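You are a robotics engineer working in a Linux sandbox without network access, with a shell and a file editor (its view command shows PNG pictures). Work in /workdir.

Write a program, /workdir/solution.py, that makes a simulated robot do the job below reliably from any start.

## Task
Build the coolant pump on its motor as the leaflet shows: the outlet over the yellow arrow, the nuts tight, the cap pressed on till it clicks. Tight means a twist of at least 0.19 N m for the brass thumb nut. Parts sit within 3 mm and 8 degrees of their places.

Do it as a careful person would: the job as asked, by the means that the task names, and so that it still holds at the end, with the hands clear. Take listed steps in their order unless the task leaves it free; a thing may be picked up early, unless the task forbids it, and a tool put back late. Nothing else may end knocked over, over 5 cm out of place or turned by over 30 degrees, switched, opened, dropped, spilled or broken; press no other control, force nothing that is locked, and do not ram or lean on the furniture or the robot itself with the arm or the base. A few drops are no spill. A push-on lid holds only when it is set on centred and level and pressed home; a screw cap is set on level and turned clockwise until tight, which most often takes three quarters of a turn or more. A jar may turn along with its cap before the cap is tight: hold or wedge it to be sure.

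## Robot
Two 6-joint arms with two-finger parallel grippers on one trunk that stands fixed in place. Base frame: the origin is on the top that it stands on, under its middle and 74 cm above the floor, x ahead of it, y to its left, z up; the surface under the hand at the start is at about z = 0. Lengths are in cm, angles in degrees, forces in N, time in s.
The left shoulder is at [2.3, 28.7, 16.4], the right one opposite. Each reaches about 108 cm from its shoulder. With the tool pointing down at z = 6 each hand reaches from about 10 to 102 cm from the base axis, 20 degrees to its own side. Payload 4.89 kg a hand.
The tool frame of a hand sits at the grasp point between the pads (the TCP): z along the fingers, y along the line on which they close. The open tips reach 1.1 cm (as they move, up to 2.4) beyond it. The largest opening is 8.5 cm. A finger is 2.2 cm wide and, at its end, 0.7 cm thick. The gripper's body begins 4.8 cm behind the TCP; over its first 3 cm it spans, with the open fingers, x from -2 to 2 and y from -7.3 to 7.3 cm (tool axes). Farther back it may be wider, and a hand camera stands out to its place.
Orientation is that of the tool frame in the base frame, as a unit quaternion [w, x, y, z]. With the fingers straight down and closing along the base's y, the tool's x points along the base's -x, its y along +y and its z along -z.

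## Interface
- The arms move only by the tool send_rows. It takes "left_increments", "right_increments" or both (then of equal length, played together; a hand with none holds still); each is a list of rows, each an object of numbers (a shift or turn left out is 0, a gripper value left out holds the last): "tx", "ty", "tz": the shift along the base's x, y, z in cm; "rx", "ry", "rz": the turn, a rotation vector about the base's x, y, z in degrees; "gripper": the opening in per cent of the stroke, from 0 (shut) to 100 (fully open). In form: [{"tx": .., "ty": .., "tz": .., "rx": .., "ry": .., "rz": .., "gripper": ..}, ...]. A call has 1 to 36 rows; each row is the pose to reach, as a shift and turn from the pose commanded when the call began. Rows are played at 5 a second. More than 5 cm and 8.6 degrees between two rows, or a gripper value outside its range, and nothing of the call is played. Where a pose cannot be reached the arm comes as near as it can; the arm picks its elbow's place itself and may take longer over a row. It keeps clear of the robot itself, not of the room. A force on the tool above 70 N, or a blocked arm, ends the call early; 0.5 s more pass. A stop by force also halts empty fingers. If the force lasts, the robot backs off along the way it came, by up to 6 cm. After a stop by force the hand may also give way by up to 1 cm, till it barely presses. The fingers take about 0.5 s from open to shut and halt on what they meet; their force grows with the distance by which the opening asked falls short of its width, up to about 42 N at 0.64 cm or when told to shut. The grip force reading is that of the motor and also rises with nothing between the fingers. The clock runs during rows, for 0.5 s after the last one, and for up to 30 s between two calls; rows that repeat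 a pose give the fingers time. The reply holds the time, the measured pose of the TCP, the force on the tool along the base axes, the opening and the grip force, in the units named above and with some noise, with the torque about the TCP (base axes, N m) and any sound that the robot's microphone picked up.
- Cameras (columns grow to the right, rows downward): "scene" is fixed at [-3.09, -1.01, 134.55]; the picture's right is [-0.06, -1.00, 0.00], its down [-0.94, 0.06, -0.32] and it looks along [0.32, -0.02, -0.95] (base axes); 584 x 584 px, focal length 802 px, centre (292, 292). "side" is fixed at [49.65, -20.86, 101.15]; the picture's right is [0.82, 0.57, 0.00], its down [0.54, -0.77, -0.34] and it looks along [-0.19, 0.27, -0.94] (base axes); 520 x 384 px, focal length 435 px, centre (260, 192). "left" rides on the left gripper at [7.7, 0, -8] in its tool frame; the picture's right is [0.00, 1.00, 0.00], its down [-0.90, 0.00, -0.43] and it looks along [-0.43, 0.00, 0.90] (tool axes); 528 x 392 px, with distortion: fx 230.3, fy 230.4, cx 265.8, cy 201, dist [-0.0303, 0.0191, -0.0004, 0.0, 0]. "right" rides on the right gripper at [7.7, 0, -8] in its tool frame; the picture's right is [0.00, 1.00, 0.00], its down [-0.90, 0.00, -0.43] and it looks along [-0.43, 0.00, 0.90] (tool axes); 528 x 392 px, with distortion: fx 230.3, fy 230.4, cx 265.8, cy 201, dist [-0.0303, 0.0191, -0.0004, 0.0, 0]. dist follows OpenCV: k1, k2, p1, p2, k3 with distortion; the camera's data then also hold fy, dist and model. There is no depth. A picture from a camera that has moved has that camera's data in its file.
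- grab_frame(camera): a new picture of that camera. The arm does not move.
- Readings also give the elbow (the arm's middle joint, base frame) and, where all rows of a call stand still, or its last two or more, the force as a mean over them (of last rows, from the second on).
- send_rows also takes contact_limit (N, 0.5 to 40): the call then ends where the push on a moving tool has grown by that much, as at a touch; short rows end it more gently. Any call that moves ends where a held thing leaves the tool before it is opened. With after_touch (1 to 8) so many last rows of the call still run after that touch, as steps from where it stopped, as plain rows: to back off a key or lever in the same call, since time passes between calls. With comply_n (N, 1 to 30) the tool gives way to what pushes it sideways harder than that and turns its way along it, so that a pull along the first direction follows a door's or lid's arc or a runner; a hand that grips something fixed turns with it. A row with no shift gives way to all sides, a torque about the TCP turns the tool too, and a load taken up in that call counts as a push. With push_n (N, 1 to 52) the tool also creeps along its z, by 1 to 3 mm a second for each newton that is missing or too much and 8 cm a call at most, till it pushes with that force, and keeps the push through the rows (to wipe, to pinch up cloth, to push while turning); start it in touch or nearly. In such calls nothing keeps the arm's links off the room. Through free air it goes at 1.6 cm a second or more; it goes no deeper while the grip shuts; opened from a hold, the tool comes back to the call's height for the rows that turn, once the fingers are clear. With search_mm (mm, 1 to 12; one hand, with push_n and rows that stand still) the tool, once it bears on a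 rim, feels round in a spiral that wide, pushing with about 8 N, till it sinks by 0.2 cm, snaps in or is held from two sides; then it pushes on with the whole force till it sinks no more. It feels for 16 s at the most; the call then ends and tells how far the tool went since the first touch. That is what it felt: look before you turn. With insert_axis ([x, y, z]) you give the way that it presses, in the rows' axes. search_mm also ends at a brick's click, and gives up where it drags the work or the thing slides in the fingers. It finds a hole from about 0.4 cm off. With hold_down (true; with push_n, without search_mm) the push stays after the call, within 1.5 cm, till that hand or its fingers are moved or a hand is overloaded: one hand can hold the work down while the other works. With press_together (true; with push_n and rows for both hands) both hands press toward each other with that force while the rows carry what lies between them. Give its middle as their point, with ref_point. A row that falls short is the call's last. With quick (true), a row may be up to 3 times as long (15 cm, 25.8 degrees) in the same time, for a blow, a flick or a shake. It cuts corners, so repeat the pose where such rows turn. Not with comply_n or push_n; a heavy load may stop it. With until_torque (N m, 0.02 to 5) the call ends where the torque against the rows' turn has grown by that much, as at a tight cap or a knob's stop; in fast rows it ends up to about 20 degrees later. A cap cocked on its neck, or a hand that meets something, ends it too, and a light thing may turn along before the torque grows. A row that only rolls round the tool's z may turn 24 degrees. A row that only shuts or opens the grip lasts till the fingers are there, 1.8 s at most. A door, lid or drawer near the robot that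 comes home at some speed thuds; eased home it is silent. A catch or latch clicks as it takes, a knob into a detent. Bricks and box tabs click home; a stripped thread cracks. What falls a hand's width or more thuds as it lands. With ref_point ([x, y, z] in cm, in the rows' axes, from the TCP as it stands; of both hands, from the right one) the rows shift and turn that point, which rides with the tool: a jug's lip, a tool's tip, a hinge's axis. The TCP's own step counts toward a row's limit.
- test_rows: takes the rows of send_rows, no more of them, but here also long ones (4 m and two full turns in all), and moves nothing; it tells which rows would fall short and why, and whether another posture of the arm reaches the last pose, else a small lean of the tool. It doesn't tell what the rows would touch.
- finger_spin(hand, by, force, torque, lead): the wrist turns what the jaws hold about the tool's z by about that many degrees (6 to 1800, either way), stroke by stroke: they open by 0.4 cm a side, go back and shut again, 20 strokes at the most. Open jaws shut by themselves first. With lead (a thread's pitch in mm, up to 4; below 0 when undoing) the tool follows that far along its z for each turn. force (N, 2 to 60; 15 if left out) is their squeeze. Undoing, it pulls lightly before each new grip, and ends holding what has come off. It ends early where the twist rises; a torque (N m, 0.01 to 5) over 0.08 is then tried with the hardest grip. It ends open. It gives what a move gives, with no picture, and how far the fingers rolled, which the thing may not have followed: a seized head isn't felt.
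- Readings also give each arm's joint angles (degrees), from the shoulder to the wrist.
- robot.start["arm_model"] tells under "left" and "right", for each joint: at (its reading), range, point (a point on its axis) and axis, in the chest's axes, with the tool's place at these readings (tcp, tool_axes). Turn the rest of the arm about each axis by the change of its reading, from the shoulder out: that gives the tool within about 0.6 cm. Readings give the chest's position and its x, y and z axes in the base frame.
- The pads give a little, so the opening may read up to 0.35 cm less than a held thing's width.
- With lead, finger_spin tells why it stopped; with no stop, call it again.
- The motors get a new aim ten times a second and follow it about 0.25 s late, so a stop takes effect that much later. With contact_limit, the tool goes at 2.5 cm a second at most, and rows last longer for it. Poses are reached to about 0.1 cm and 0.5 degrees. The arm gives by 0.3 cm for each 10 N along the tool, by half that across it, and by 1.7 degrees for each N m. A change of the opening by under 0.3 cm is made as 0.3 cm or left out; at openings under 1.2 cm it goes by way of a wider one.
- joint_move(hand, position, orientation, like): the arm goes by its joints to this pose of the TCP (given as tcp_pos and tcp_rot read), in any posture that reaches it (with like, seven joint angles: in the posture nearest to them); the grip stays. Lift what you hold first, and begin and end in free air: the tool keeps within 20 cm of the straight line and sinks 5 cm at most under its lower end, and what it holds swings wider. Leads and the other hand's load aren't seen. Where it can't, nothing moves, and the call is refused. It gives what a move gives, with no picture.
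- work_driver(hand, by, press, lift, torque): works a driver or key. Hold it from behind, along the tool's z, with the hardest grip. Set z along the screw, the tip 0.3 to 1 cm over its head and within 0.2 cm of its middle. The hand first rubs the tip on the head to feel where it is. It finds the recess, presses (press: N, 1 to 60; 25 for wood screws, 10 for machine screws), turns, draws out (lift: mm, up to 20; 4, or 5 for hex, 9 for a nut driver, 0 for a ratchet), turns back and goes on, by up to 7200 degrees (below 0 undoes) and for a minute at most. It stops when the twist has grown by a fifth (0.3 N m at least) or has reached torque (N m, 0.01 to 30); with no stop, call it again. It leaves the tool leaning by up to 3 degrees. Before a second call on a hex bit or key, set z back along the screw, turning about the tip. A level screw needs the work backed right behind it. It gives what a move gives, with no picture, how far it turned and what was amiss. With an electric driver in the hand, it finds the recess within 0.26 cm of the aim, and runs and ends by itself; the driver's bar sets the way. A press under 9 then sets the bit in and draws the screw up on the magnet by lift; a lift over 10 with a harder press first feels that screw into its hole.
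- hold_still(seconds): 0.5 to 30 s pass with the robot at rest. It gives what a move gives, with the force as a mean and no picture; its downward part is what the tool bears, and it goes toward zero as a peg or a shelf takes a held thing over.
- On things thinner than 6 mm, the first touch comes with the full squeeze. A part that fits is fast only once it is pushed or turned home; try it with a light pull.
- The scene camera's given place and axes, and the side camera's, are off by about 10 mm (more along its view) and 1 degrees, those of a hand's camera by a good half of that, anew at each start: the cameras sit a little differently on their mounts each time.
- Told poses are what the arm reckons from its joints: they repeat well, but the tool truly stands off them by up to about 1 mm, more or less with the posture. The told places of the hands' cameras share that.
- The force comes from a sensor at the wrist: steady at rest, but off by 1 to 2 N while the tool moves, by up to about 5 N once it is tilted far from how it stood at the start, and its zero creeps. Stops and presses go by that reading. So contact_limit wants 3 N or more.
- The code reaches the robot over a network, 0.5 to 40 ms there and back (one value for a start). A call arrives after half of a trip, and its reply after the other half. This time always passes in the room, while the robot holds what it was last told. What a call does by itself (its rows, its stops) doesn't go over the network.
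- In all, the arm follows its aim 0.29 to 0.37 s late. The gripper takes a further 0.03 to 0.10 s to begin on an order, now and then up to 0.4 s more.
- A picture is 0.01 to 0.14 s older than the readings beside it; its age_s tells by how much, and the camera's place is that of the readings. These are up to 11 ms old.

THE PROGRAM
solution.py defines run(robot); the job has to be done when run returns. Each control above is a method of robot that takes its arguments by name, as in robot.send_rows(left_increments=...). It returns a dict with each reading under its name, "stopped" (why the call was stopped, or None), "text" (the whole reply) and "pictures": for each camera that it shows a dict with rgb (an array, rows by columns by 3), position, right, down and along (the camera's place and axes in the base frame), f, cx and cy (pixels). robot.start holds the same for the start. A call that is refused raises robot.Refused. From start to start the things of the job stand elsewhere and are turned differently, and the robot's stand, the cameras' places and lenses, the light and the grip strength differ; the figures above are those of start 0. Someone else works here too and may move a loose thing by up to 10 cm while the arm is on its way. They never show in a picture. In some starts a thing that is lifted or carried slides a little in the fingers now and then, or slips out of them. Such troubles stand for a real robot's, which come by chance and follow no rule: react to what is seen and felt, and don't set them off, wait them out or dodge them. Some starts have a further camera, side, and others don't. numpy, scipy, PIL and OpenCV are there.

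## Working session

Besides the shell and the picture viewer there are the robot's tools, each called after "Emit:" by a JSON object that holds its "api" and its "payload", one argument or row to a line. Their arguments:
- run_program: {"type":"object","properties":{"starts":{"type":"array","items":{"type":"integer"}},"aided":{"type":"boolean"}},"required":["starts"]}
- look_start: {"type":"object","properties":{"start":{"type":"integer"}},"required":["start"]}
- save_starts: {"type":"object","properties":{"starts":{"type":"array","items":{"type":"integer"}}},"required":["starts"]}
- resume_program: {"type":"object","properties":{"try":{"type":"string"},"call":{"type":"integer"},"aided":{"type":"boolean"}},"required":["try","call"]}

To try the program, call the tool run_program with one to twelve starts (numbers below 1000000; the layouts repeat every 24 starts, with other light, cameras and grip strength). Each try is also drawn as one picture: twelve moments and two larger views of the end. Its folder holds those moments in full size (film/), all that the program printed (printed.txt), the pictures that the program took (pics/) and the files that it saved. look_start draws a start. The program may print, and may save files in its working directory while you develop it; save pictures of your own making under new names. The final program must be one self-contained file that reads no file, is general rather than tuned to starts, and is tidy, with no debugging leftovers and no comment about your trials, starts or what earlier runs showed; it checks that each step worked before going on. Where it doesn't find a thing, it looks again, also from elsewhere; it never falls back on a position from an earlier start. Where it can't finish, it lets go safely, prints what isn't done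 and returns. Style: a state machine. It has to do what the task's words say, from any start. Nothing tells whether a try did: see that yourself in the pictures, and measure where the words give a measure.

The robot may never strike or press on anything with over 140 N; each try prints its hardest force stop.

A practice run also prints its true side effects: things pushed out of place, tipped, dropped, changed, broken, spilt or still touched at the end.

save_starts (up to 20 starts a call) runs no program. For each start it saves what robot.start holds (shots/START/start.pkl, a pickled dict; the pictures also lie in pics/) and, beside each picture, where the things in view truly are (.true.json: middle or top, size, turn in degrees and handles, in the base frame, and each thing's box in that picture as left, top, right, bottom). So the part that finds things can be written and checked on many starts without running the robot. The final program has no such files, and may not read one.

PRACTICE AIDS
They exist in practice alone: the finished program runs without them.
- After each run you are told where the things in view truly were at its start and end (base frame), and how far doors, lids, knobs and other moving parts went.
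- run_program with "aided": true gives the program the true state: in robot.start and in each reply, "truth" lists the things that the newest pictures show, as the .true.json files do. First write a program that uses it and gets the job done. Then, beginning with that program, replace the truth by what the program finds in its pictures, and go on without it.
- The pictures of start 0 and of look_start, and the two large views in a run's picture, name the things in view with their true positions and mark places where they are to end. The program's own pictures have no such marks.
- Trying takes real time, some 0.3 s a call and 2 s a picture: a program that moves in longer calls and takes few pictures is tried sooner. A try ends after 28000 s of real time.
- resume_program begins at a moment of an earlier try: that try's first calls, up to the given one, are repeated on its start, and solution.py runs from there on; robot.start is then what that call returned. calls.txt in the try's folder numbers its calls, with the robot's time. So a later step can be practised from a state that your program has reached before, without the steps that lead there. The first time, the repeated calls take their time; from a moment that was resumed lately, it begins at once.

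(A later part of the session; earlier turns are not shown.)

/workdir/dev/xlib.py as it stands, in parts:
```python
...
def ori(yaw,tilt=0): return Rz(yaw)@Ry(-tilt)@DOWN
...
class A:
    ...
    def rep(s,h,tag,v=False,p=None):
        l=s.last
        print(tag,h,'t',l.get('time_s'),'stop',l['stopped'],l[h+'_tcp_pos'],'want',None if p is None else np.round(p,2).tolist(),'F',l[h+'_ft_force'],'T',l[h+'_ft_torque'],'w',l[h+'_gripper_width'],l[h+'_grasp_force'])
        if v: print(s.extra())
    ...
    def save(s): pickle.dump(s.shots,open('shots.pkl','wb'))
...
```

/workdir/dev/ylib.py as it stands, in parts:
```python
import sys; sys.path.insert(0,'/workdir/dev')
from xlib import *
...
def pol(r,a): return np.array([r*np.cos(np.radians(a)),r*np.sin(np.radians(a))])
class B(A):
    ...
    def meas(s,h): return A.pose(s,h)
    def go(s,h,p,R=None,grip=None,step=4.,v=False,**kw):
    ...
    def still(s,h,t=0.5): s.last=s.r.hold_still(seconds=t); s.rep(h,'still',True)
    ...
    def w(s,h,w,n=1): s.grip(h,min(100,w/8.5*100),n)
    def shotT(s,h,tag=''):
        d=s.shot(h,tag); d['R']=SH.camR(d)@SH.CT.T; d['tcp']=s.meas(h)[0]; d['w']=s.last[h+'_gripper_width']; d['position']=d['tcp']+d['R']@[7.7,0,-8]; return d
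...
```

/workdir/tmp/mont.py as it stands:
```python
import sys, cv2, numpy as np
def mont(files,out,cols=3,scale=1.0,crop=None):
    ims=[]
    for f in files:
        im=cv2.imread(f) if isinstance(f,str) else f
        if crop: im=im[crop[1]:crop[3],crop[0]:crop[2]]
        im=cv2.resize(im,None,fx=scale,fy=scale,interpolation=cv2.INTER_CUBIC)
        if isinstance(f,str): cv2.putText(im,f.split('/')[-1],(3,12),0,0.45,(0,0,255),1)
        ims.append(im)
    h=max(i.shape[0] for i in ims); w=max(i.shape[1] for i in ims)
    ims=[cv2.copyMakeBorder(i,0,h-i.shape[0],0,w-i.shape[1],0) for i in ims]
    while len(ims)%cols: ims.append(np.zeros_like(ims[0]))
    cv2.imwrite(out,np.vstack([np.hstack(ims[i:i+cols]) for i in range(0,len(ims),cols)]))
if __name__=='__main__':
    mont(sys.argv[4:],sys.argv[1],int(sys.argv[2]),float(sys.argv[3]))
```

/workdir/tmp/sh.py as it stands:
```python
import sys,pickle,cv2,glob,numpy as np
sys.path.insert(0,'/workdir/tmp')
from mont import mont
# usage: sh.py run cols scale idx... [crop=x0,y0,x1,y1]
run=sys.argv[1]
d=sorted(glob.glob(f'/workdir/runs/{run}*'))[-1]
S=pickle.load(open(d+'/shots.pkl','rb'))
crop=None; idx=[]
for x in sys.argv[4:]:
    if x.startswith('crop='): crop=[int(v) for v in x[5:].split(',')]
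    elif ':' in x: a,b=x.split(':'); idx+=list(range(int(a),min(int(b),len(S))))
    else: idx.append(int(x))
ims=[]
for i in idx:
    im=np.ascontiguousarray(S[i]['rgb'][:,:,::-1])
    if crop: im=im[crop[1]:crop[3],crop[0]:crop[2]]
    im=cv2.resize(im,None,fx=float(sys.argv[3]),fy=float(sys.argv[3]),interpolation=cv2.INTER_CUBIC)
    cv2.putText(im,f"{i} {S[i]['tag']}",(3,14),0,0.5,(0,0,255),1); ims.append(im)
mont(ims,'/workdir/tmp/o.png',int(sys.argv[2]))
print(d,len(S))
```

```bash
cd /workdir; cut -c1-620 runs/012*/printed.txt; python3 tmp/sh.py 012 3 1.6 0:9 crop=100,100,430,392
```

```text
grip left t 155.8 stop None [43.49, -22.85, 18.69] want None F [0.3, -0.1, -0.1] T [0.0, 0.06, 0.04] w 3.23 0.0
left joints allow a turn about the tool's z of: [250.0, -90.0]
go left t 156.9 stop None [43.49, -22.86, 22.99] want [43.52, -22.84, 23.0] F [-0.3, 0.3, -0.8] T [-0.06, -0.02, 0.01] w 3.23 0.0
x=43.535(0.011) y=-22.892(0.009) z=13.522(0.031) yaw=-85.707(0.122) | med 0.303 243
go left t 158.0 stop None [43.52, -22.85, 27.01] want [43.52, -22.84, 27.0] F [0.3, 0.2, -0.5] T [-0.04, 0.07, -0.01] w 3.23 0.1
go left t 159.6 stop None [44.52, -6.01, 27.01] want [44.5, -6.0, 27.0] F [0.4, -0.1, -0.1] T [-0.02, 0.04, 0.0] w 4.22 0.1
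go left t 161.5 stop None [44.55, -6.04, 6.02] want [44.5, -6.0, 6.0] F [0.4, 0.1, 0.1] T [-0.03, 0.07, 0.03] w 4.22 0.0
x=44.551(0.010) y=-6.017(0.009) | med 0.2 76
go left t 163.4 stop None [44.49, -6.03, 3.02] want [44.55, -6.02, 3.0] F [0.2, 0.1, 0.0] T [-0.03, 0.05, 0.03] w 4.22 0.0
grip left t 164.6 stop None [44.6, -6.03, 3.0] want None F [0.4, 0.0, 0.3] T [-0.02, 0.03, 0.02] w 2.41 41.7
left joints allow a turn about the tool's z of: [210.0, -130.0]
x=44.600(0.008) y=-6.092(0.008) | med 0.152 61
go left t 165.9 stop None [44.57, -6.03, 5.99] want [44.55, -6.02, 6.0] F [0.3, 0.4, -1.4] T [-0.05, 0.05, 0.0] w 2.41 41.8
go left t 167.8 stop None [44.53, -6.0, 27.07] want [44.55, -6.02, 27.0] F [-0.1, -0.1, -1.0] T [-0.01, 0.0, -0.01] w 2.41 41.7
go left t 169.2 stop None [43.23, -18.38, 26.93] want [43.21, -18.35, 27.0] F [-0.1, 0.2, -0.8] T [-0.03, 0.01, 0.02] w 2.41 41.5
go left t 170.3 stop None [43.22, -18.4, 21.61] want [43.21, -18.35, 21.6] F [0.2, 0.3, -0.2] T [-0.04, 0.06, 0.02] w 2.41 41.5
go left t 172.7 stop stopped in row 9 (left hand): the force on the tool changed by as much as was asked; the commanded pose now lies on the row's line, as far along as the tool got [43.28, -18.31, 19.69] want [43.21, -18.35, 18.8] F [0.2, 0.4, 1.8] T [0.04, 0.04, 0.02] w 2.41 41.5
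still left t 173.7 stop None [43.27, -18.32, 19.69] want None F [-0.2, 3.1, 1.3] T [0.07, 0.02, -0.01] w 2.41 41.1

[{'name': 'brass thumb nut', 'centre': [43.3, -18.3, 17.4], 'size': [2.5, 2.4, 1.5], 'yaw': -73.0, 'tilt': 0, 'foot_top_z': [16.7, 18.2]}, {'name': 'brass thumb nut', 'centre': [31.7, -21.7, 0.8], 'size': [2.5, 2.4, 1.5], 'yaw': 28.0, 'tilt': 0, 'foot_top_z': [0.0, 1.5]}, {'name': 'brass thumb nut', 'centre': [21.8, -29.4, 0.8], 'size': [2.5, 2.4, 1.5], 'yaw': -66.0, 'tilt': 0, 'foot_top_z': [0.0, 1.5]}]
spin left t 193.3 stop None [43.31, -18.31, 19.62] want None F [0.3, 0.0, -0.4] T [0.0, 0.06, 0.01] w 3.6 0.0
fingers rolled: 360.0 | strokes: 3
[{'name': 'brass thumb nut', 'centre': [43.3, -18.3, 17.3], 'size': [2.5, 2.4, 1.5], 'yaw': -72.0, 'tilt': 0, 'foot_top_z': [16.6, 18.1]}, {'name': 'brass thumb nut', 'centre': [31.7, -21.7, 0.8], 'size': [2.5, 2.4, 1.5], 'yaw': 28.0, 'tilt': 0, 'foot_top_z': [0.0, 1.5]}, {'name': 'brass thumb nut', 'centre': [21.8, -29.4, 0.8], 'size': [2.5, 2.4, 1.5], 'yaw': -66.0, 'tilt': 0, 'foot_top_z': [0.0, 1.5]}]
spin left t 242.2 stop None [43.28, -18.24, 19.37] want None F [-0.2, -0.3, 0.0] T [0.02, -0.01, 0.03] w 3.6 0.1
fingers rolled: 720.0 | strokes: 5
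[{'name': 'brass thumb nut', 'centre': [43.3, -18.3, 17.1], 'size': [2.5, 2.4, 1.5], 'yaw': -72.0, 'tilt': 0, 'foot_top_z': [16.4, 17.9]}, {'name': 'brass thumb nut', 'centre': [31.7, -21.7, 0.8], 'size': [2.5, 2.4, 1.5], 'yaw': 28.0, 'tilt': 0, 'foot_top_z': [0.0, 1.5]}, {'name': 'brass thumb nut', 'centre': [21.8, -29.4, 0.8], 'size': [2.5, 2.4, 1.5], 'yaw': -66.0, 'tilt': 0, 'foot_top_z': [0.0, 1.5]}]
/workdir/runs/012_start0 7
```

View /workdir/tmp/o.png

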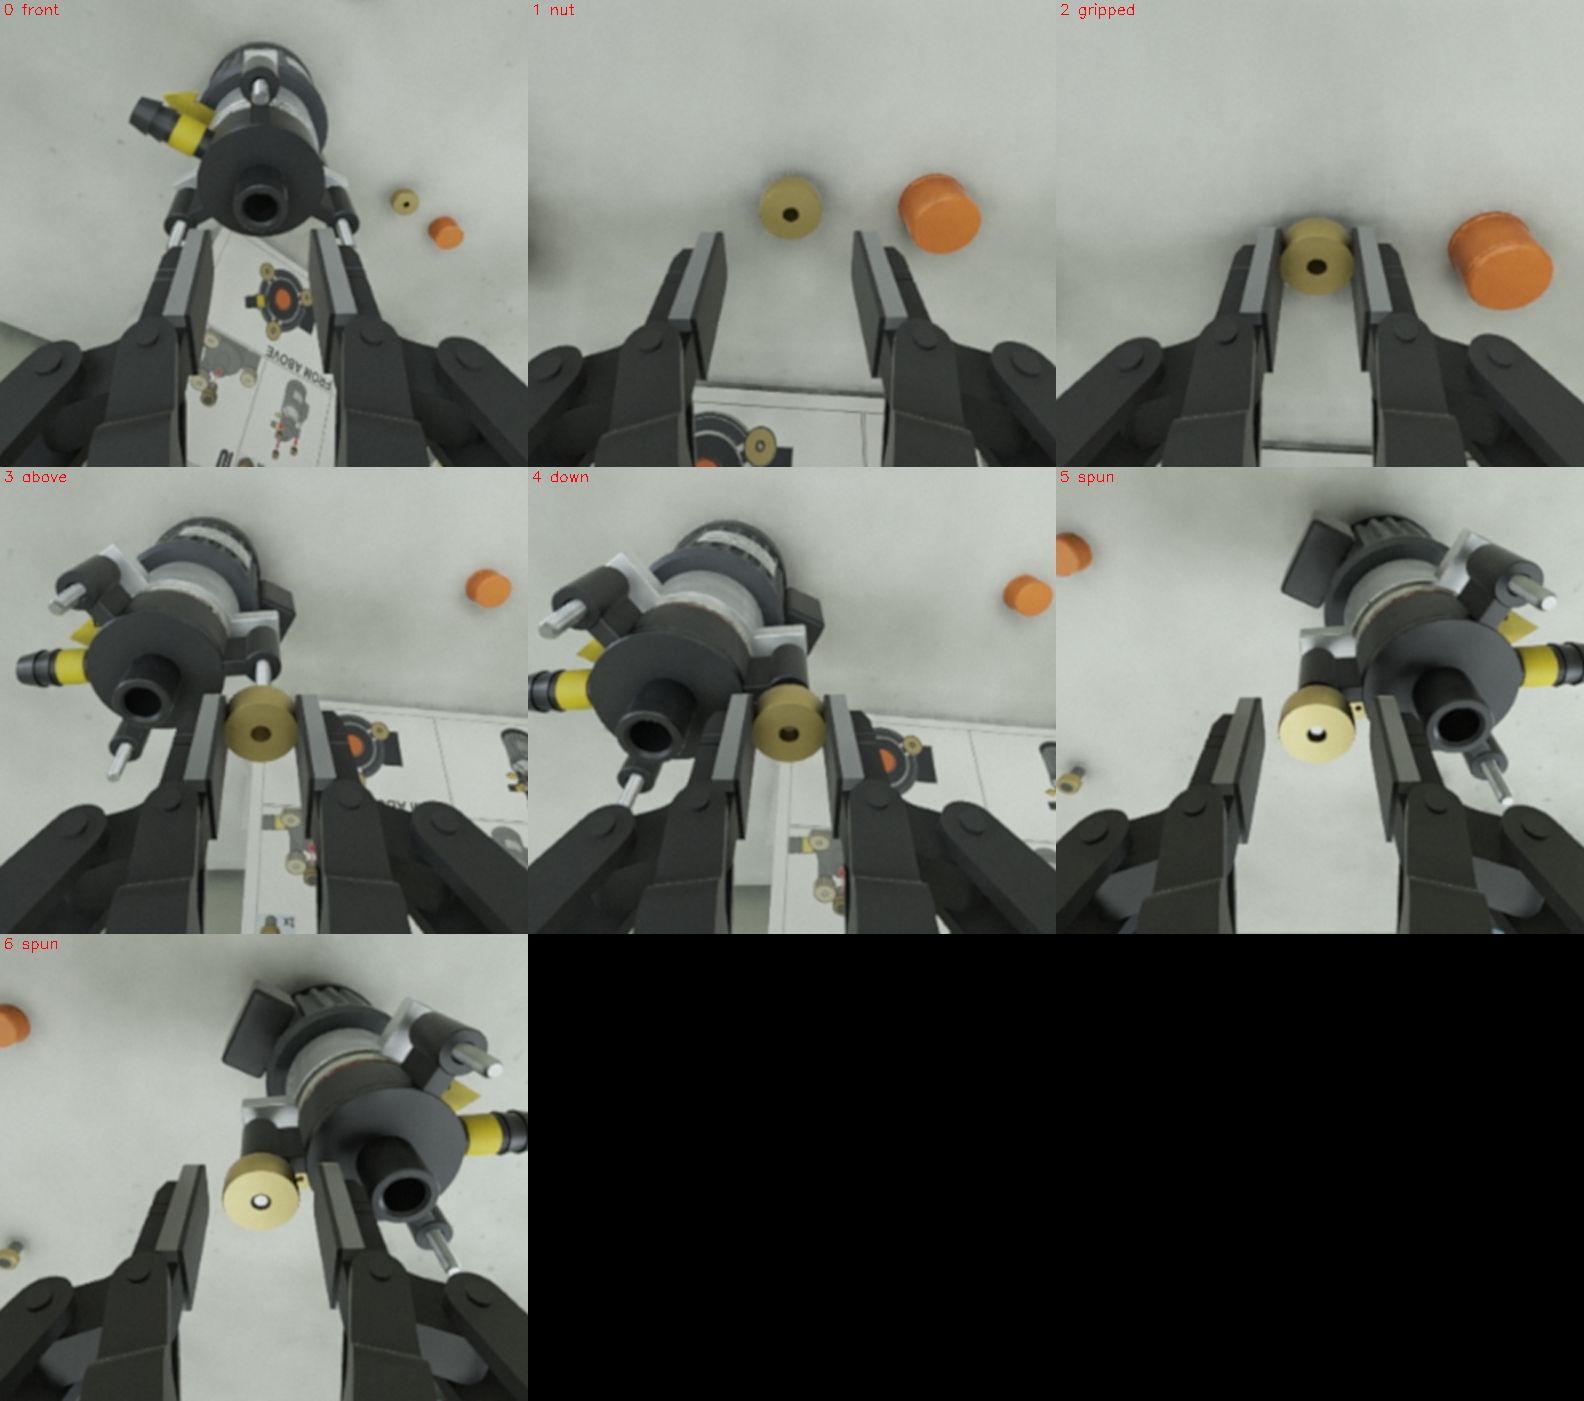

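```bash
cd /workdir; tail -1 runs/012*/calls.txt; cat > solution.py <<'EOF'
import sys; sys.path.insert(0,'/workdir/dev')
from ylib import *
def run(robot):
    a=B(robot); L='left'
    def tr(n): print([t for t in a.truth if n in t['name']][0])
    print(robot.start['text'])
    a.last=robot.finger_spin(hand=L,by=1800,lead=1.0,torque=0.28); a.rep(L,'spin',True); print(a.last['text']); print(a.last.keys()); a.shotT(L,'spun'); tr('nut'); tr('motor'); tr('front')
    a.save()
EOF
sed -i 's/a=B(robot); L/a=B(robot); L/' solution.py
```

```text
160 242.2 s grab_frame
```

Emit:
{"api": "resume_program", "payload": {
  "try": "012_start0",
  "call": 159,
  "aided": true
}}

```text
start 0: the program ran to its end; ended at 302 s after 2 calls; force stops 0; side effects: none; picture: runs/013_start0/film.png
truly, at the start (base frame, cm): pump motor middle [44.3, -22.5, 8.9], turned -116.0 degrees; white rear casing middle [36.2, -8.8, 2.1], turned -138.0 degrees; ceramic spindle middle [30.8, 26.5, 3.4], turned -68.0 degrees; carbon thrust ring middle [30.6, 21.6, 1.7], turned -68.0 degrees; carbon thrust ring middle [34.5, 23.2, 1.7], turned -68.0 degrees; green impeller middle [27.5, -1.5, 1.5], turned 87.0 degrees; red casing seal middle [34.9, 16.3, 1.6], turned -68.0 degrees; black front casing middle [20.2, -16.2, 2.3], turned -163.0 degrees; brass inlet strainer middle [23.0, 5.8, 1.1], turned -51.0 degrees; brass thumb nut middle [44.5, -6.0, 0.8], turned -74.0 degrees; brass thumb nut middle [31.7, -21.7, 0.8], turned 28.0 degrees; brass thumb nut middle [21.8, -29.4, 0.8], turned -66.0 degrees; orange inlet cap middle [44.9, 0.2, 0.9], turned -149.0 degrees; pump leaflet middle [67.5, 0.9, 13.3], turned -97.0 degrees; pump parts board middle [32.3, 22.8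, 1.1], turned -68.0 degrees
truly, at the end (base frame, cm): pump motor middle [44.3, -22.4, 8.9], turned -116.0 degrees; white rear casing middle [43.5, -22.7, 11.6], turned -131.0 degrees; red casing seal middle [43.5, -22.7, 13.3], turned -28.0 degrees; black front casing middle [44.3, -23.7, 15.8], turned -116.0 degrees; brass inlet strainer middle [23.0, 5.8, 1.1], turned -51.0 degrees; brass thumb nut middle [43.3, -18.2, 16.9], turned 89.0 degrees; brass thumb nut middle [31.7, -21.7, 0.8], turned 28.0 degrees; brass thumb nut middle [21.8, -29.4, 0.8], turned -66.0 degrees; orange inlet cap middle [44.9, 0.2, 0.9], turned -149.0 degrees; pump leaflet middle [67.5, 0.9, 13.3], turned -97.0 degrees
left_mean force: [-0.1, -0.11, -0.29]
left_ft_torque: [0.02, -0.01, 0.03]
left_gripper_width: 3.6
left_grasp_force: 0.0
left_joint angles: [47.4, 30.0, 0.0, 74.6, 105.5, 90.2, -132.4]
left_elbow: [19.8, 25.89, 53.21]
right_tcp_pos: [45.02, -54.98, 40.01]
right_tcp_rot: [0.0, 0.0, 1.0, 0.0]
right_ft_force: [0.3, 0.2, -0.5]
right_mean force: [0.3, 0.01, -0.49]
right_ft_torque: [-0.01, 0.05, 0.01]
right_gripper_width: 8.51
right_grasp_force: 0.0
right_joint angles: [-37.4, -13.3, 0.0, 93.8, 80.4, 90.0, -37.4]
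right_elbow: [-1.3, -35.49, 57.82]
chest position: [-0.01, 0.02, 16.4]
chest axes: [[1.0, 0.0, 0.0], [0.0, 1.0, 0.0], [0.0, 0.0, 1.0]]
fingers rolled: 720.0
strokes: 5
spin left t 302.2 stop None [43.2, -18.13, 19.15] want None F [0.7, -0.4, -0.3] T [0.05, 0.13, 0.02] w 3.6 0.1
fingers rolled: 920.0 | strokes: 6
time_s: 302.2
left_tcp_pos: [43.2, -18.13, 19.15]
left_tcp_rot: [0.01, 0.985, -0.17, 0.004]
left_ft_force: [0.7, -0.4, -0.3]
left_mean force: [0.69, -0.11, -0.16]
left_ft_torque: [0.05, 0.13, 0.02]
left_gripper_width: 3.6
left_grasp_force: 0.1
left_joint angles: [47.1, 29.7, 0.0, 75.3, 106.1, 89.4, -152.5]
left_elbow: [19.81, 26.12, 53.29]
right_tcp_pos: [45.02, -54.98, 40.01]
right_tcp_rot: [0.0, 0.0, 1.0, 0.0]
right_ft_force: [0.4, 0.0, -0.2]
right_mean force: [0.22, 0.03, -0.44]
right_ft_torque: [0.02, 0.06, 0.01]
right_gripper_width: 8.51
right_grasp_force: 0.1
right_joint angles: [-37.4, -13.3, 0.0, 93.8, 80.4, 90.0, -37.4]
right_elbow: [-1.3, -35.49, 57.82]
chest position: [-0.01, 0.02, 16.4]
chest axes: [[1.0, 0.0, 0.0], [0.0, 1.0, 0.0], [0.0, 0.0, 1.0]]
fingers rolled: 920.0
strokes: 6
dict_keys(['stopped', 'text', 'time_s', 'left_tcp_pos', 'left_tcp_rot', 'left_ft_force', 'left_mean force', 'left_ft_torque', 'left_gripper_width', 'left_grasp_force', 'left_joint angles', 'left_elbow', 'right_tcp_pos', 'right_tcp_rot', 'right_ft_force', 'right_mean force', 'right_ft_torque', 'right_gripper_width', 'right_grasp_force', 'right_joint angles', 'right_elbow', 'chest position', 'chest axes', 'fingers rolled', 'strokes', 'truth', 'pictures'])
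{'name': 'brass thumb nut', 'centre': [43.3, -18.2, 16.9], 'size': [2.5, 2.4, 1.5], 'yaw': 89.0, 'tilt': 0, 'foot_top_z': [16.1, 17.6]}
{'name': 'pump motor', 'centre': [44.3, -22.4, 8.9], 'size': [11.6, 9.6, 17.8], 'yaw': -116.0, 'tilt': 0, 'foot_top_z': [0.0, 17.8]}
{'name': 'black front casing', 'centre': [44.3, -23.7, 15.8], 'size': [10.6, 8.4, 4.6], 'yaw': -116.0, 'tilt': 0, 'foot_top_z': [13.5, 18.1]}
```

```bash
cd /workdir; cut -c1-620 runs/013*/printed.txt
```

```text
time_s: 242.2
left_tcp_pos: [43.28, -18.27, 19.36]
left_tcp_rot: [0.005, 1.0, 0.002, 0.007]
left_ft_force: [-0.2, -0.3, 0.0]
left_mean force: [-0.1, -0.11, -0.29]
left_ft_torque: [0.02, -0.01, 0.03]
left_gripper_width: 3.6
left_grasp_force: 0.0
left_joint angles: [47.4, 30.0, 0.0, 74.6, 105.5, 90.2, -132.4]
left_elbow: [19.8, 25.89, 53.21]
right_tcp_pos: [45.02, -54.98, 40.01]
right_tcp_rot: [0.0, 0.0, 1.0, 0.0]
right_ft_force: [0.3, 0.2, -0.5]
right_mean force: [0.3, 0.01, -0.49]
right_ft_torque: [-0.01, 0.05, 0.01]
right_gripper_width: 8.51
right_grasp_force: 0.0
right_joint angles: [-37.4, -13.3, 0.0, 93.8, 80.4, 90.0, -37.4]
right_elbow: [-1.3, -35.49, 57.82]
chest position: [-0.01, 0.02, 16.4]
chest axes: [[1.0, 0.0, 0.0], [0.0, 1.0, 0.0], [0.0, 0.0, 1.0]]
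fingers rolled: 720.0
strokes: 5
spin left t 302.2 stop None [43.2, -18.13, 19.15] want None F [0.7, -0.4, -0.3] T [0.05, 0.13, 0.02] w 3.6 0.1
fingers rolled: 920.0 | strokes: 6
time_s: 302.2
left_tcp_pos: [43.2, -18.13, 19.15]
left_tcp_rot: [0.01, 0.985, -0.17, 0.004]
left_ft_force: [0.7, -0.4, -0.3]
left_mean force: [0.69, -0.11, -0.16]
left_ft_torque: [0.05, 0.13, 0.02]
left_gripper_width: 3.6
left_grasp_force: 0.1
left_joint angles: [47.1, 29.7, 0.0, 75.3, 106.1, 89.4, -152.5]
left_elbow: [19.81, 26.12, 53.29]
right_tcp_pos: [45.02, -54.98, 40.01]
right_tcp_rot: [0.0, 0.0, 1.0, 0.0]
right_ft_force: [0.4, 0.0, -0.2]
right_mean force: [0.22, 0.03, -0.44]
right_ft_torque: [0.02, 0.06, 0.01]
right_gripper_width: 8.51
right_grasp_force: 0.1
right_joint angles: [-37.4, -13.3, 0.0, 93.8, 80.4, 90.0, -37.4]
right_elbow: [-1.3, -35.49, 57.82]
chest position: [-0.01, 0.02, 16.4]
chest axes: [[1.0, 0.0, 0.0], [0.0, 1.0, 0.0], [0.0, 0.0, 1.0]]
fingers rolled: 920.0
strokes: 6
dict_keys(['stopped', 'text', 'time_s', 'left_tcp_pos', 'left_tcp_rot', 'left_ft_force', 'left_mean force', 'left_ft_torque', 'left_gripper_width', 'left_grasp_force', 'left_joint angles', 'left_elbow', 'right_tcp_pos', 'right_tcp_rot', 'right_ft_force', 'right_mean force', 'right_ft_torque', 'right_gripper_width', 'right_grasp_force', 'right_joint angles', 'right_elbow', 'chest position', 'chest axes', 'fingers rolled', 'strokes', 'truth', 'pictures'])
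{'name': 'brass thumb nut', 'centre': [43.3, -18.2, 16.9], 'size': [2.5, 2.4, 1.5], 'yaw': 89.0, 'tilt': 0, 'foot_top_z': [16.1, 17.6]}
{'name': 'pump motor', 'centre': [44.3, -22.4, 8.9], 'size': [11.6, 9.6, 17.8], 'yaw': -116.0, 'tilt': 0, 'foot_top_z': [0.0, 17.8]}
{'name': 'black front casing', 'centre': [44.3, -23.7, 15.8], 'size': [10.6, 8.4, 4.6], 'yaw': -116.0, 'tilt': 0, 'foot_top_z': [13.5, 18.1]}
```

```bash
cd /workdir; cat >> dev/ylib.py <<'EOF'
def strainer_fn(x,s):
    return dict(c=[(0,0,1.03,2.1),(0,0,1.03,1.3),(0,0,.6,2.1)],f=[(0,0,1.03,1.3,2.1)],s=[(0,0,0,1.03,1.3,2.1),(0,0,0,.62,0,1.3)]),np.array([x['x'],x['y'],x['z']]),np.eye(3)
EOF
cat > solution.py <<'EOF'
import sys; sys.path.insert(0,'/workdir/dev')
from ylib import *
def run(robot):
    a=B(robot); L='left'
    M=np.array([43.52,-22.84]); my=-86.0; yaw=my+60
    def tr(n): print([t for t in a.truth if n in t['name']][0])
    def send(rows,**kw):
        t=time.time()
        try: a.last=robot.send_rows(left_increments=rows,**kw)
        except robot.Refused as e: print('refused',e); return 'refused'
        a.rep(L,'rows',True); print('  j7',a.last['left_joint angles'][6],'real',round(time.time()-t,1)); return a.last['stopped']
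    a.w(L,3.2); a.go(L,[*M,27])
    N=np.array([44.55,-6.02]); S=M+pol(4.5,my+180)+[.04,0]
    a.go(L,[*N,27],ori(0),grip=50); a.go(L,[*N,5])
    a.go(L,[*N,.6+2.4],step=1,contact_limit=10); a.w(L,0,2)
    a.go(L,[*N,27]); a.go(L,[*S,27],ori(115)); a.go(L,[*S,21.2]); 
    a.go(L,[*S,18.8],step=.3,contact_limit=6); a.still(L); a.shotT(L,'down'); tr('nut')
    op=3.2/8.5*100
    for k in range(5):
        rows=[dict(rz=-23.5*i,gripper=0.) for i in range(0,15)]
        if k==1: rows=[dict(rz=-23.5*i,tz=-0.0065*i,gripper=0.) for i in range(0,15)]
        st=send(rows,until_torque=0.12)
        if st=='refused': st=send([dict(rz=-23.5*i,gripper=0.) for i in range(0,15)],until_torque=0.12)
        if st: break
        rows=[dict(gripper=op)]+[dict(rz=47.*i) for i in range(1,8)]
        if k<2 or send(rows,quick=True)=='refused':
            send([dict(gripper=op)]+[dict(rz=23.5*i) for i in range(1,15)])
        send([dict(tz=-.09)])
        a.shotT(L,'stroke'); tr('nut')
    for k in range(3):
        st=send([dict(rz=-10.*i,gripper=0.) for i in range(0,33)],until_torque=0.08)
        if st: break
        send([dict(gripper=op)]+[dict(rz=20.*i) for i in range(1,17)]); send([dict(tz=-.09)])
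    a.still(L); a.shotT(L,'touch'); tr('nut'); tr('motor')
    for k in range(14):
        send([dict(rz=-3.)]); a.shotT(L,'t'); tr('nut'); tr('motor')
        if abs(a.last['left_ft_torque'][2])>0.33: break
    a.w(L,3.2); a.cmd[L]=a.meas(L); a.shotT(L,'done'); tr('nut'); tr('motor')
    a.go(L,[*S,27])
    a.save()
EOF
```

```text
(no output)
```

Emit:
{"api": "resume_program", "payload": {
  "try": "011_start0",
  "call": 138,
  "aided": true
}}

```text
start 0: the program ran to its end; ended at 267 s after 75 calls; force stops 0; side effects: none; picture: runs/014_start0/film.png
truly, at the start (base frame, cm): pump motor middle [44.3, -22.5, 8.9], turned -116.0 degrees; white rear casing middle [36.2, -8.8, 2.1], turned -138.0 degrees; ceramic spindle middle [30.8, 26.5, 3.4], turned -68.0 degrees; carbon thrust ring middle [30.6, 21.6, 1.7], turned -68.0 degrees; carbon thrust ring middle [34.5, 23.2, 1.7], turned -68.0 degrees; green impeller middle [27.5, -1.5, 1.5], turned 87.0 degrees; red casing seal middle [34.9, 16.3, 1.6], turned -68.0 degrees; black front casing middle [20.2, -16.2, 2.3], turned -163.0 degrees; brass inlet strainer middle [23.0, 5.8, 1.1], turned -51.0 degrees; brass thumb nut middle [44.5, -6.0, 0.8], turned -74.0 degrees; brass thumb nut middle [31.7, -21.7, 0.8], turned 28.0 degrees; brass thumb nut middle [21.8, -29.4, 0.8], turned -66.0 degrees; orange inlet cap middle [44.9, 0.2, 0.9], turned -149.0 degrees; pump leaflet middle [67.5, 0.9, 13.3], turned -97.0 degrees; pump parts board middle [32.3, 22.8, 1.1], turned -68.0 degrees
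truly, at the end (base frame, cm): pump motor middle [44.3, -22.3, 8.9], turned -117.0 degrees; white rear casing middle [43.5, -22.7, 11.6], turned -132.0 degrees; red casing seal middle [43.5, -22.7, 13.3], turned -28.0 degrees; black front casing middle [44.2, -23.7, 16.0], turned -117.0 degrees; brass inlet strainer middle [23.0, 5.8, 1.1], turned -51.0 degrees; brass thumb nut middle [43.3, -18.2, 16.8], turned -158.0 degrees; brass thumb nut middle [31.7, -21.7, 0.8], turned 28.0 degrees; brass thumb nut middle [21.8, -29.4, 0.8], turned -66.0 degrees; orange inlet cap middle [44.9, 0.2, 0.9], turned -149.0 degrees; pump leaflet middle [67.5, 0.9, 13.3], turned -97.0 degrees
.6, 17.8], 'yaw': -116.0, 'tilt': 0, 'foot_top_z': [0.0, 17.8]}
rows left t 262.2 stop None [43.12, -18.27, 18.96] want None F [-0.8, 3.5, 0.3] T [0.03, 0.02, 0.08] w 2.41 41.8
left joints allow a turn about the tool's z of: [250.0, -90.0]
  j7 79.6 real 7.7
{'name': 'brass thumb nut', 'centre': [43.2, -18.2, 16.8], 'size': [2.5, 2.4, 1.5], 'yaw': -150.0, 'tilt': 0, 'foot_top_z': [16.0, 17.5]}
{'name': 'pump motor', 'centre': [44.2, -22.4, 8.9], 'size': [11.6, 9.6, 17.8], 'yaw': -116.0, 'tilt': 0, 'foot_top_z': [0.0, 17.8]}
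rows left t 263.1 stop None [43.18, -18.26, 18.96] want None F [-0.6, 4.1, 0.4] T [0.02, 0.05, 0.1] w 2.41 42.1
left joints allow a turn about the tool's z of: [250.0, -90.0]
  j7 76.7 real 7.5
{'name': 'brass thumb nut', 'centre': [43.3, -18.2, 16.8], 'size': [2.5, 2.4, 1.5], 'yaw': -152.0, 'tilt': 0, 'foot_top_z': [16.0, 17.5]}
{'name': 'pump motor', 'centre': [44.3, -22.4, 8.9], 'size': [11.6, 9.6, 17.8], 'yaw': -117.0, 'tilt': 0, 'foot_top_z': [0.0, 17.8]}
rows left t 263.9 stop None [43.2, -18.27, 18.97] want None F [-0.4, 3.5, 0.5] T [0.03, 0.09, 0.1] w 2.41 41.8
left joints allow a turn about the tool's z of: [240.0, -100.0]
  j7 73.7 real 8.0
{'name': 'brass thumb nut', 'centre': [43.3, -18.2, 16.8], 'size': [2.5, 2.4, 1.5], 'yaw': -155.0, 'tilt': 0, 'foot_top_z': [16.0, 17.5]}
{'name': 'pump motor', 'centre': [44.3, -22.4, 8.9], 'size': [11.6, 9.6, 17.8], 'yaw': -117.0, 'tilt': 0, 'foot_top_z': [0.0, 17.8]}
rows left t 264.8 stop None [43.2, -18.27, 18.97] want None F [-0.6, 3.6, 0.8] T [0.02, 0.08, 0.11] w 2.41 42.3
left joints allow a turn about the tool's z of: [240.0, -100.0]
  j7 70.8 real 8.3
{'name': 'brass thumb nut', 'centre': [43.3, -18.2, 16.8], 'size': [2.5, 2.4, 1.5], 'yaw': -158.0, 'tilt': 0, 'foot_top_z': [16.0, 17.5]}
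{'name': 'pump motor', 'centre': [44.3, -22.4, 8.9], 'size': [11.6, 9.6, 17.8], 'yaw': -117.0, 'tilt': 0, 'foot_top_z': [0.0, 17.8]}
grip left t 265.9 stop None [43.19, -18.35, 18.97] want None F [0.4, 0.2, -0.4] T [-0.04, 0.08, 0.02] w 3.2 0.0
left joints allow a turn about the tool's z of: [240.0, -100.0]
{'name': 'brass thumb nut', 'centre': [43.3, -18.2, 16.8], 'size': [2.5, 2.4, 1.5], 'yaw': -158.0, 'tilt': 0, 'foot_top_z': [16.0, 17.5]}
{'name': 'pump motor', 'centre': [44.3, -22.3, 8.9], 'size': [11.6, 9.6, 17.8], 'yaw': -117.0, 'tilt': 0, 'foot_top_z': [0.0, 17.8]}
go left t 267.1 stop None [43.2, -18.36, 27.03] want [43.25, -18.35, 27.0] F [0.2, 0.2, -1.1] T [-0.04, 0.06, -0.02] w 3.2 0.1
```

```bash
cd /workdir; cut -c1-330 runs/014*/printed.txt | grep -v 'joints allow'
```

```text
grip left t 155.8 stop None [43.51, -22.86, 18.68] want None F [0.5, 0.3, 0.2] T [-0.05, 0.08, 0.04] w 3.23 0.0
go left t 157.1 stop None [43.51, -22.87, 27.01] want [43.52, -22.84, 27.0] F [-0.3, -0.2, -0.6] T [-0.01, -0.03, 0.0] w 3.23 0.1
go left t 158.7 stop None [44.52, -6.02, 26.98] want [44.55, -6.02, 27.0] F [0.3, 0.1, -0.6] T [0.01, 0.04, 0.01] w 4.22 0.1
go left t 160.6 stop None [44.57, -6.06, 5.01] want [44.55, -6.02, 5.0] F [0.2, -0.2, -0.1] T [0.02, 0.04, 0.03] w 4.22 0.2
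go left t 162.0 stop None [44.55, -6.03, 2.97] want [44.55, -6.02, 3.0] F [-0.1, 0.2, 0.5] T [-0.03, 0.0, 0.02] w 4.22 0.2
grip left t 163.3 stop None [44.54, -6.03, 2.97] want None F [0.2, -0.1, 0.6] T [0.01, 0.04, 0.02] w 2.41 41.6
go left t 165.1 stop None [44.53, -6.01, 27.03] want [44.55, -6.02, 27.0] F [0.1, 0.2, -1.3] T [-0.04, 0.05, 0.01] w 2.41 41.0
go left t 168.8 stop None [43.22, -18.38, 26.96] want [43.25, -18.35, 27.0] F [0.0, 0.8, -0.5] T [-0.11, 0.03, 0.02] w 2.41 41.6
go left t 169.8 stop None [43.27, -18.38, 21.13] want [43.25, -18.35, 21.2] F [0.2, 0.3, -0.3] T [-0.04, 0.05, 0.03] w 2.41 41.3
go left t 171.8 stop stopped in row 7 (left hand): the force on the tool changed by as much as was asked; the commanded pose now lies on the row's line, as far along as the tool got [43.27, -18.3, 19.67] want [43.25, -18.35, 18.8] F [0.0, 0.1, 1.0] T [0.04, 0.0, 0.03] w 2.41 41.1
still left t 172.8 stop None [43.27, -18.3, 19.67] want None F [-0.1, 0.1, 0.3] T [0.0, -0.01, 0.02] w 2.41 41.3

{'name': 'brass thumb nut', 'centre': [43.3, -18.3, 17.4], 'size': [2.5, 2.4, 1.5], 'yaw': 42.0, 'tilt': 0, 'foot_top_z': [16.7, 18.2]}
rows left t 176.9 stop None [43.26, -18.32, 19.59] want None F [0.5, 3.1, -2.5] T [0.01, 0.12, 0.06] w 2.41 41.8
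  j7 -166.5 real 21.1
rows left t 180.7 stop None [43.26, -18.37, 19.72] want None F [-0.1, 0.0, -0.7] T [-0.02, -0.01, 0.01] w 3.2 0.1
  j7 162.5 real 4.0
rows left t 181.6 stop None [43.28, -18.38, 19.6] want None F [-0.2, 0.4, -0.7] T [-0.09, -0.02, 0.01] w 3.2 0.0
  j7 162.3 real 0.6
{'name': 'brass thumb nut', 'centre': [43.3, -18.3, 17.3], 'size': [2.5, 2.4, 1.5], 'yaw': 73.0, 'tilt': 0, 'foot_top_z': [16.6, 18.1]}
rows left t 185.8 stop None [43.27, -18.28, 19.53] want None F [0.6, 0.6, -0.3] T [-0.01, 0.07, 0.04] w 2.41 41.7
  j7 -166.6 real 17.3
rows left t 189.7 stop None [43.24, -18.37, 19.5] want None F [-0.1, 0.1, -0.4] T [-0.04, 0.0, 0.0] w 3.2 0.0
  j7 162.5 real 5.6
rows left t 190.5 stop None [43.25, -18.36, 19.37] want None F [0.2, -0.2, -0.2] T [0.01, 0.05, 0.0] w 3.2 0.1
  j7 162.3 real 0.7
{'name': 'brass thumb nut', 'centre': [43.3, -18.3, 17.3], 'size': [2.5, 2.4, 1.5], 'yaw': 107.0, 'tilt': 0, 'foot_top_z': [16.5, 18.0]}
rows left t 194.8 stop None [43.22, -18.29, 19.32] want None F [-0.2, 1.1, -0.1] T [0.04, -0.03, 0.03] w 2.41 41.9
  j7 -166.6 real 19.3
refused row 2 steps farther than a row can; nothing moved
rows left t 198.7 stop None [43.25, -18.36, 19.44] want None F [0.3, 0.4, -0.6] T [-0.06, 0.07, 0.01] w 3.2 0.0
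  j7 162.6 real 3.9
rows left t 199.5 stop None [43.25, -18.38, 19.33] want None F [0.6, 0.4, 0.1] T [-0.06, 0.12, 0.0] w 3.2 0.1
  j7 162.4 real 0.8
{'name': 'brass thumb nut', 'centre': [43.2, -18.3, 17.2], 'size': [2.5, 2.4, 1.5], 'yaw': 143.0, 'tilt': 0, 'foot_top_z': [16.4, 17.9]}
rows left t 203.4 stop None [43.29, -18.34, 19.26] want None F [0.3, 0.9, -0.4] T [-0.08, -0.01, 0.04] w 2.44 42.0
  j7 -166.6 real 15.8
refused row 2 steps farther than a row can; nothing moved
rows left t 207.0 stop None [43.29, -18.35, 19.31] want None F [0.7, 0.1, -0.3] T [-0.03, 0.12, 0.02] w 3.23 0.0
  j7 162.5 real 3.6
rows left t 207.9 stop None [43.29, -18.35, 19.22] want None F [0.5, -0.2, -0.1] T [0.01, 0.08, 0.02] w 3.23 0.1
  j7 162.3 real 0.6
{'name': 'brass thumb nut', 'centre': [43.2, -18.3, 17.1], 'size': [2.5, 2.4, 1.5], 'yaw': 175.0, 'tilt': 0, 'foot_top_z': [16.3, 17.8]}
rows left t 211.9 stop None [43.27, -18.32, 19.13] want None F [-0.6, 0.9, -0.5] T [-0.06, 0.07, 0.01] w 2.48 42.1
  j7 -166.6 real 19.7
refused row 2 steps farther than a row can; nothing moved
rows left t 215.8 stop None [43.28, -18.32, 19.17] want None F [0.3, 0.1, -0.5] T [-0.02, 0.06, 0.01] w 3.17 0.1
  j7 162.6 real 5.3
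rows left t 216.6 stop None [43.27, -18.32, 19.17] want None F [0.2, 0.2, -0.1] T [-0.03, 0.05, 0.01] w 3.17 0.0
  j7 162.4 real 0.8
{'name': 'brass thumb nut', 'centre': [43.2, -18.3, 17.0], 'size': [2.5, 2.4, 1.5], 'yaw': -154.0, 'tilt': 0, 'foot_top_z': [16.2, 17.7]}
rows left t 228.9 stop None [43.33, -18.3, 19.08] want None F [2.6, 2.4, -0.2] T [-0.04, 0.07, 0.02] w 2.48 41.7
  j7 -157.5 real 56.3
rows left t 233.1 stop None [43.22, -18.4, 19.1] want None F [0.1, 0.0, -0.8] T [0.0, 0.03, 0.01] w 3.17 0.1
  j7 162.5 real 6.1
rows left t 234.0 stop None [43.21, -18.4, 19.1] want None F [0.1, 0.2, -0.7] T [-0.02, 0.03, 0.01] w 3.17 0.1
  j7 162.3 real 0.6
rows left t 243.8 stop None [43.34, -18.26, 19.01] want None F [2.5, 3.1, 0.2] T [-0.07, 0.06, 0.06] w 2.48 41.7
  j7 -157.4 real 60.1
rows left t 248.1 stop None [43.2, -18.38, 18.99] want None F [0.5, -0.5, 0.3] T [0.05, 0.07, 0.01] w 3.17 0.1
  j7 162.5 real 6.6
rows left t 248.9 stop None [43.2, -18.38, 18.98] want None F [0.2, -0.2, 0.2] T [0.02, 0.03, 0.03] w 3.17 0.1
  j7 162.4 real 0.8
rows left t 251.6 stop stopped in row 7 (left hand): the torque grew by the amount asked; the commanded pose is now the measured one [43.17, -18.34, 18.97] want None F [0.1, 0.4, 0.6] T [-0.03, 0.01, -0.04] w 2.41 41.6
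  j7 112.3 real 16.3
still left t 252.6 stop None [43.17, -18.34, 18.97] want None F [0.4, 0.2, 0.0] T [-0.03, 0.0, -0.02] w 2.41 41.4

{'name': 'brass thumb nut', 'centre': [43.2, -18.2, 16.8], 'size': [2.5, 2.4, 1.5], 'yaw': -117.0, 'tilt': 0, 'foot_top_z': [16.0, 17.5]}
{'name': 'pump motor', 'centre': [44.2, -22.4, 8.9], 'size': [11.6, 9.6, 17.8], 'yaw': -116.0, 'tilt': 0, 'foot_top_z': [0.0, 17.8]}
rows left t 253.5 stop None [43.16, -18.34, 18.97] want None F [0.0, 0.0, -0.4] T [0.01, 0.03, 0.05] w 2.41 41.4
  j7 109.6 real 5.8
{'name': 'brass thumb nut', 'centre': [43.2, -18.2, 16.8], 'size': [2.5, 2.4, 1.5], 'yaw': -120.0, 'tilt': 0, 'foot_top_z': [16.0, 17.5]}
{'name': 'pump motor', 'centre': [44.2, -22.4, 8.9], 'size': [11.6, 9.6, 17.8], 'yaw': -116.0, 'tilt': 0, 'foot_top_z': [0.0, 17.8]}
rows left t 254.3 stop None [43.15, -18.33, 18.97] want None F [0.2, 0.6, 0.2] T [-0.06, 0.07, 0.07] w 2.41 41.9
  j7 106.6 real 5.2
{'name': 'brass thumb nut', 'centre': [43.2, -18.2, 16.8], 'size': [2.5, 2.4, 1.5], 'yaw': -123.0, 'tilt': 0, 'foot_top_z': [16.0, 17.5]}
{'name': 'pump motor', 'centre': [44.2, -22.4, 8.9], 'size': [11.6, 9.6, 17.8], 'yaw': -116.0, 'tilt': 0, 'foot_top_z': [0.0, 17.8]}
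rows left t 255.3 stop None [43.15, -18.33, 18.97] want None F [0.3, -0.1, 0.3] T [0.01, 0.07, 0.08] w 2.41 41.9
  j7 103.7 real 6.8
{'name': 'brass thumb nut', 'centre': [43.2, -18.2, 16.8], 'size': [2.5, 2.4, 1.5], 'yaw': -126.0, 'tilt': 0, 'foot_top_z': [16.0, 17.5]}
{'name': 'pump motor', 'centre': [44.2, -22.4, 8.9], 'size': [11.6, 9.6, 17.8], 'yaw': -116.0, 'tilt': 0, 'foot_top_z': [0.0, 17.8]}
rows left t 256.2 stop None [43.14, -18.31, 18.97] want None F [-0.1, -0.1, 0.2] T [0.04, 0.05, 0.07] w 2.41 41.6
  j7 100.6 real 5.9
{'name': 'brass thumb nut', 'centre': [43.2, -18.2, 16.8], 'size': [2.5, 2.4, 1.5], 'yaw': -129.0, 'tilt': 0, 'foot_top_z': [16.0, 17.5]}
{'name': 'pump motor', 'centre': [44.2, -22.4, 8.9], 'size': [11.6, 9.6, 17.8], 'yaw': -116.0, 'tilt': 0, 'foot_top_z': [0.0, 17.8]}
rows left t 257.0 stop None [43.13, -18.31, 18.97] want None F [0.2, 0.5, -0.5] T [-0.04, 0.1, 0.06] w 2.41 41.9
  j7 97.5 real 6.1
{'name': 'brass thumb nut', 'centre': [43.2, -18.2, 16.8], 'size': [2.5, 2.4, 1.5], 'yaw': -132.0, 'tilt': 0, 'foot_top_z': [16.0, 17.5]}
{'name': 'pump motor', 'centre': [44.2, -22.4, 8.9], 'size': [11.6, 9.6, 17.8], 'yaw': -116.0, 'tilt': 0, 'foot_top_z': [0.0, 17.8]}
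rows left t 257.9 stop None [43.13, -18.3, 18.97] want None F [0.3, 0.6, 0.5] T [-0.04, 0.11, 0.07] w 2.41 41.9
  j7 94.8 real 6.0
{'name': 'brass thumb nut', 'centre': [43.2, -18.2, 16.8], 'size': [2.5, 2.4, 1.5], 'yaw': -134.0, 'tilt': 0, 'foot_top_z': [16.0, 17.5]}
{'name': 'pump motor', 'centre': [44.2, -22.4, 8.9], 'size': [11.6, 9.6, 17.8], 'yaw': -116.0, 'tilt': 0, 'foot_top_z': [0.0, 17.8]}
rows left t 258.8 stop None [43.12, -18.3, 18.97] want None F [-0.1, 0.5, 0.0] T [-0.03, 0.01, 0.09] w 2.41 41.5
  j7 91.8 real 6.7
{'name': 'brass thumb nut', 'centre': [43.2, -18.2, 16.8], 'size': [2.5, 2.4, 1.5], 'yaw': -137.0, 'tilt': 0, 'foot_top_z': [16.0, 17.5]}
{'name': 'pump motor', 'centre': [44.2, -22.4, 8.9], 'size': [11.6, 9.6, 17.8], 'yaw': -116.0, 'tilt': 0, 'foot_top_z': [0.0, 17.8]}
rows left t 259.6 stop None [43.12, -18.29, 18.97] want None F [0.0, 0.0, 0.2] T [0.07, 0.07, 0.07] w 2.41 42.1
  j7 88.7 real 6.9
{'name': 'brass thumb nut', 'centre': [43.2, -18.2, 16.8], 'size': [2.5, 2.4, 1.5], 'yaw': -141.0, 'tilt': 0, 'foot_top_z': [16.0, 17.5]}
{'name': 'pump motor', 'centre': [44.2, -22.4, 8.9], 'size': [11.6, 9.6, 17.8], 'yaw': -116.0, 'tilt': 0, 'foot_top_z': [0.0, 17.8]}
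rows left t 260.5 stop None [43.13, -18.28, 18.97] want None F [-2.9, 2.1, -0.1] T [-0.12, -0.03, 0.06] w 2.41 41.6
  j7 85.8 real 7.7
{'name': 'brass thumb nut', 'centre': [43.2, -18.2, 16.8], 'size': [2.5, 2.4, 1.5], 'yaw': -143.0, 'tilt': 0, 'foot_top_z': [16.0, 17.5]}
{'name': 'pump motor', 'centre': [44.2, -22.4, 8.9], 'size': [11.6, 9.6, 17.8], 'yaw': -116.0, 'tilt': 0, 'foot_top_z': [0.0, 17.8]}
rows left t 261.4 stop None [43.12, -18.27, 18.97] want None F [-0.8, 3.8, 0.1] T [-0.01, 0.01, 0.09] w 2.41 41.8
  j7 82.7 real 6.3
{'name': 'brass thumb nut', 'centre': [43.2, -18.2, 16.8], 'size': [2.5, 2.4, 1.5], 'yaw': -146.0, 'tilt': 0, 'foot_top_z': [16.0, 17.5]}
{'name': 'pump motor', 'centre': [44.2, -22.4, 8.9], 'size': [11.6, 9.6, 17.8], 'yaw': -116.0, 'tilt': 0, 'foot_top_z': [0.0, 17.8]}
rows left t 262.2 stop None [43.12, -18.27, 18.96] want None F [-0.8, 3.5, 0.3] T [0.03, 0.02, 0.08] w 2.41 41.8
  j7 79.6 real 7.7
{'name': 'brass thumb nut', 'centre': [43.2, -18.2, 16.8], 'size': [2.5, 2.4, 1.5], 'yaw': -150.0, 'tilt': 0, 'foot_top_z': [16.0, 17.5]}
{'name': 'pump motor', 'centre': [44.2, -22.4, 8.9], 'size': [11.6, 9.6, 17.8], 'yaw': -116.0, 'tilt': 0, 'foot_top_z': [0.0, 17.8]}
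rows left t 263.1 stop None [43.18, -18.26, 18.96] want None F [-0.6, 4.1, 0.4] T [0.02, 0.05, 0.1] w 2.41 42.1
  j7 76.7 real 7.5
{'name': 'brass thumb nut', 'centre': [43.3, -18.2, 16.8], 'size': [2.5, 2.4, 1.5], 'yaw': -152.0, 'tilt': 0, 'foot_top_z': [16.0, 17.5]}
{'name': 'pump motor', 'centre': [44.3, -22.4, 8.9], 'size': [11.6, 9.6, 17.8], 'yaw': -117.0, 'tilt': 0, 'foot_top_z': [0.0, 17.8]}
rows left t 263.9 stop None [43.2, -18.27, 18.97] want None F [-0.4, 3.5, 0.5] T [0.03, 0.09, 0.1] w 2.41 41.8
  j7 73.7 real 8.0
{'name': 'brass thumb nut', 'centre': [43.3, -18.2, 16.8], 'size': [2.5, 2.4, 1.5], 'yaw': -155.0, 'tilt': 0, 'foot_top_z': [16.0, 17.5]}
{'name': 'pump motor', 'centre': [44.3, -22.4, 8.9], 'size': [11.6, 9.6, 17.8], 'yaw': -117.0, 'tilt': 0, 'foot_top_z': [0.0, 17.8]}
rows left t 264.8 stop None [43.2, -18.27, 18.97] want None F [-0.6, 3.6, 0.8] T [0.02, 0.08, 0.11] w 2.41 42.3
  j7 70.8 real 8.3
{'name': 'brass thumb nut', 'centre': [43.3, -18.2, 16.8], 'size': [2.5, 2.4, 1.5], 'yaw': -158.0, 'tilt': 0, 'foot_top_z': [16.0, 17.5]}
{'name': 'pump motor', 'centre': [44.3, -22.4, 8.9], 'size': [11.6, 9.6, 17.8], 'yaw': -117.0, 'tilt': 0, 'foot_top_z': [0.0, 17.8]}
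grip left t 265.9 stop None [43.19, -18.35, 18.97] want None F [0.4, 0.2, -0.4] T [-0.04, 0.08, 0.02] w 3.2 0.0
{'name': 'brass thumb nut', 'centre': [43.3, -18.2, 16.8], 'size': [2.5, 2.4, 1.5], 'yaw': -158.0, 'tilt': 0, 'foot_top_z': [16.0, 17.5]}
{'name': 'pump motor', 'centre': [44.3, -22.3, 8.9], 'size': [11.6, 9.6, 17.8], 'yaw': -117.0, 'tilt': 0, 'foot_top_z': [0.0, 17.8]}
go left t 267.1 stop None [43.2, -18.36, 27.03] want [43.25, -18.35, 27.0] F [0.2, 0.2, -1.1] T [-0.04, 0.06, -0.02] w 3.2 0.1
```

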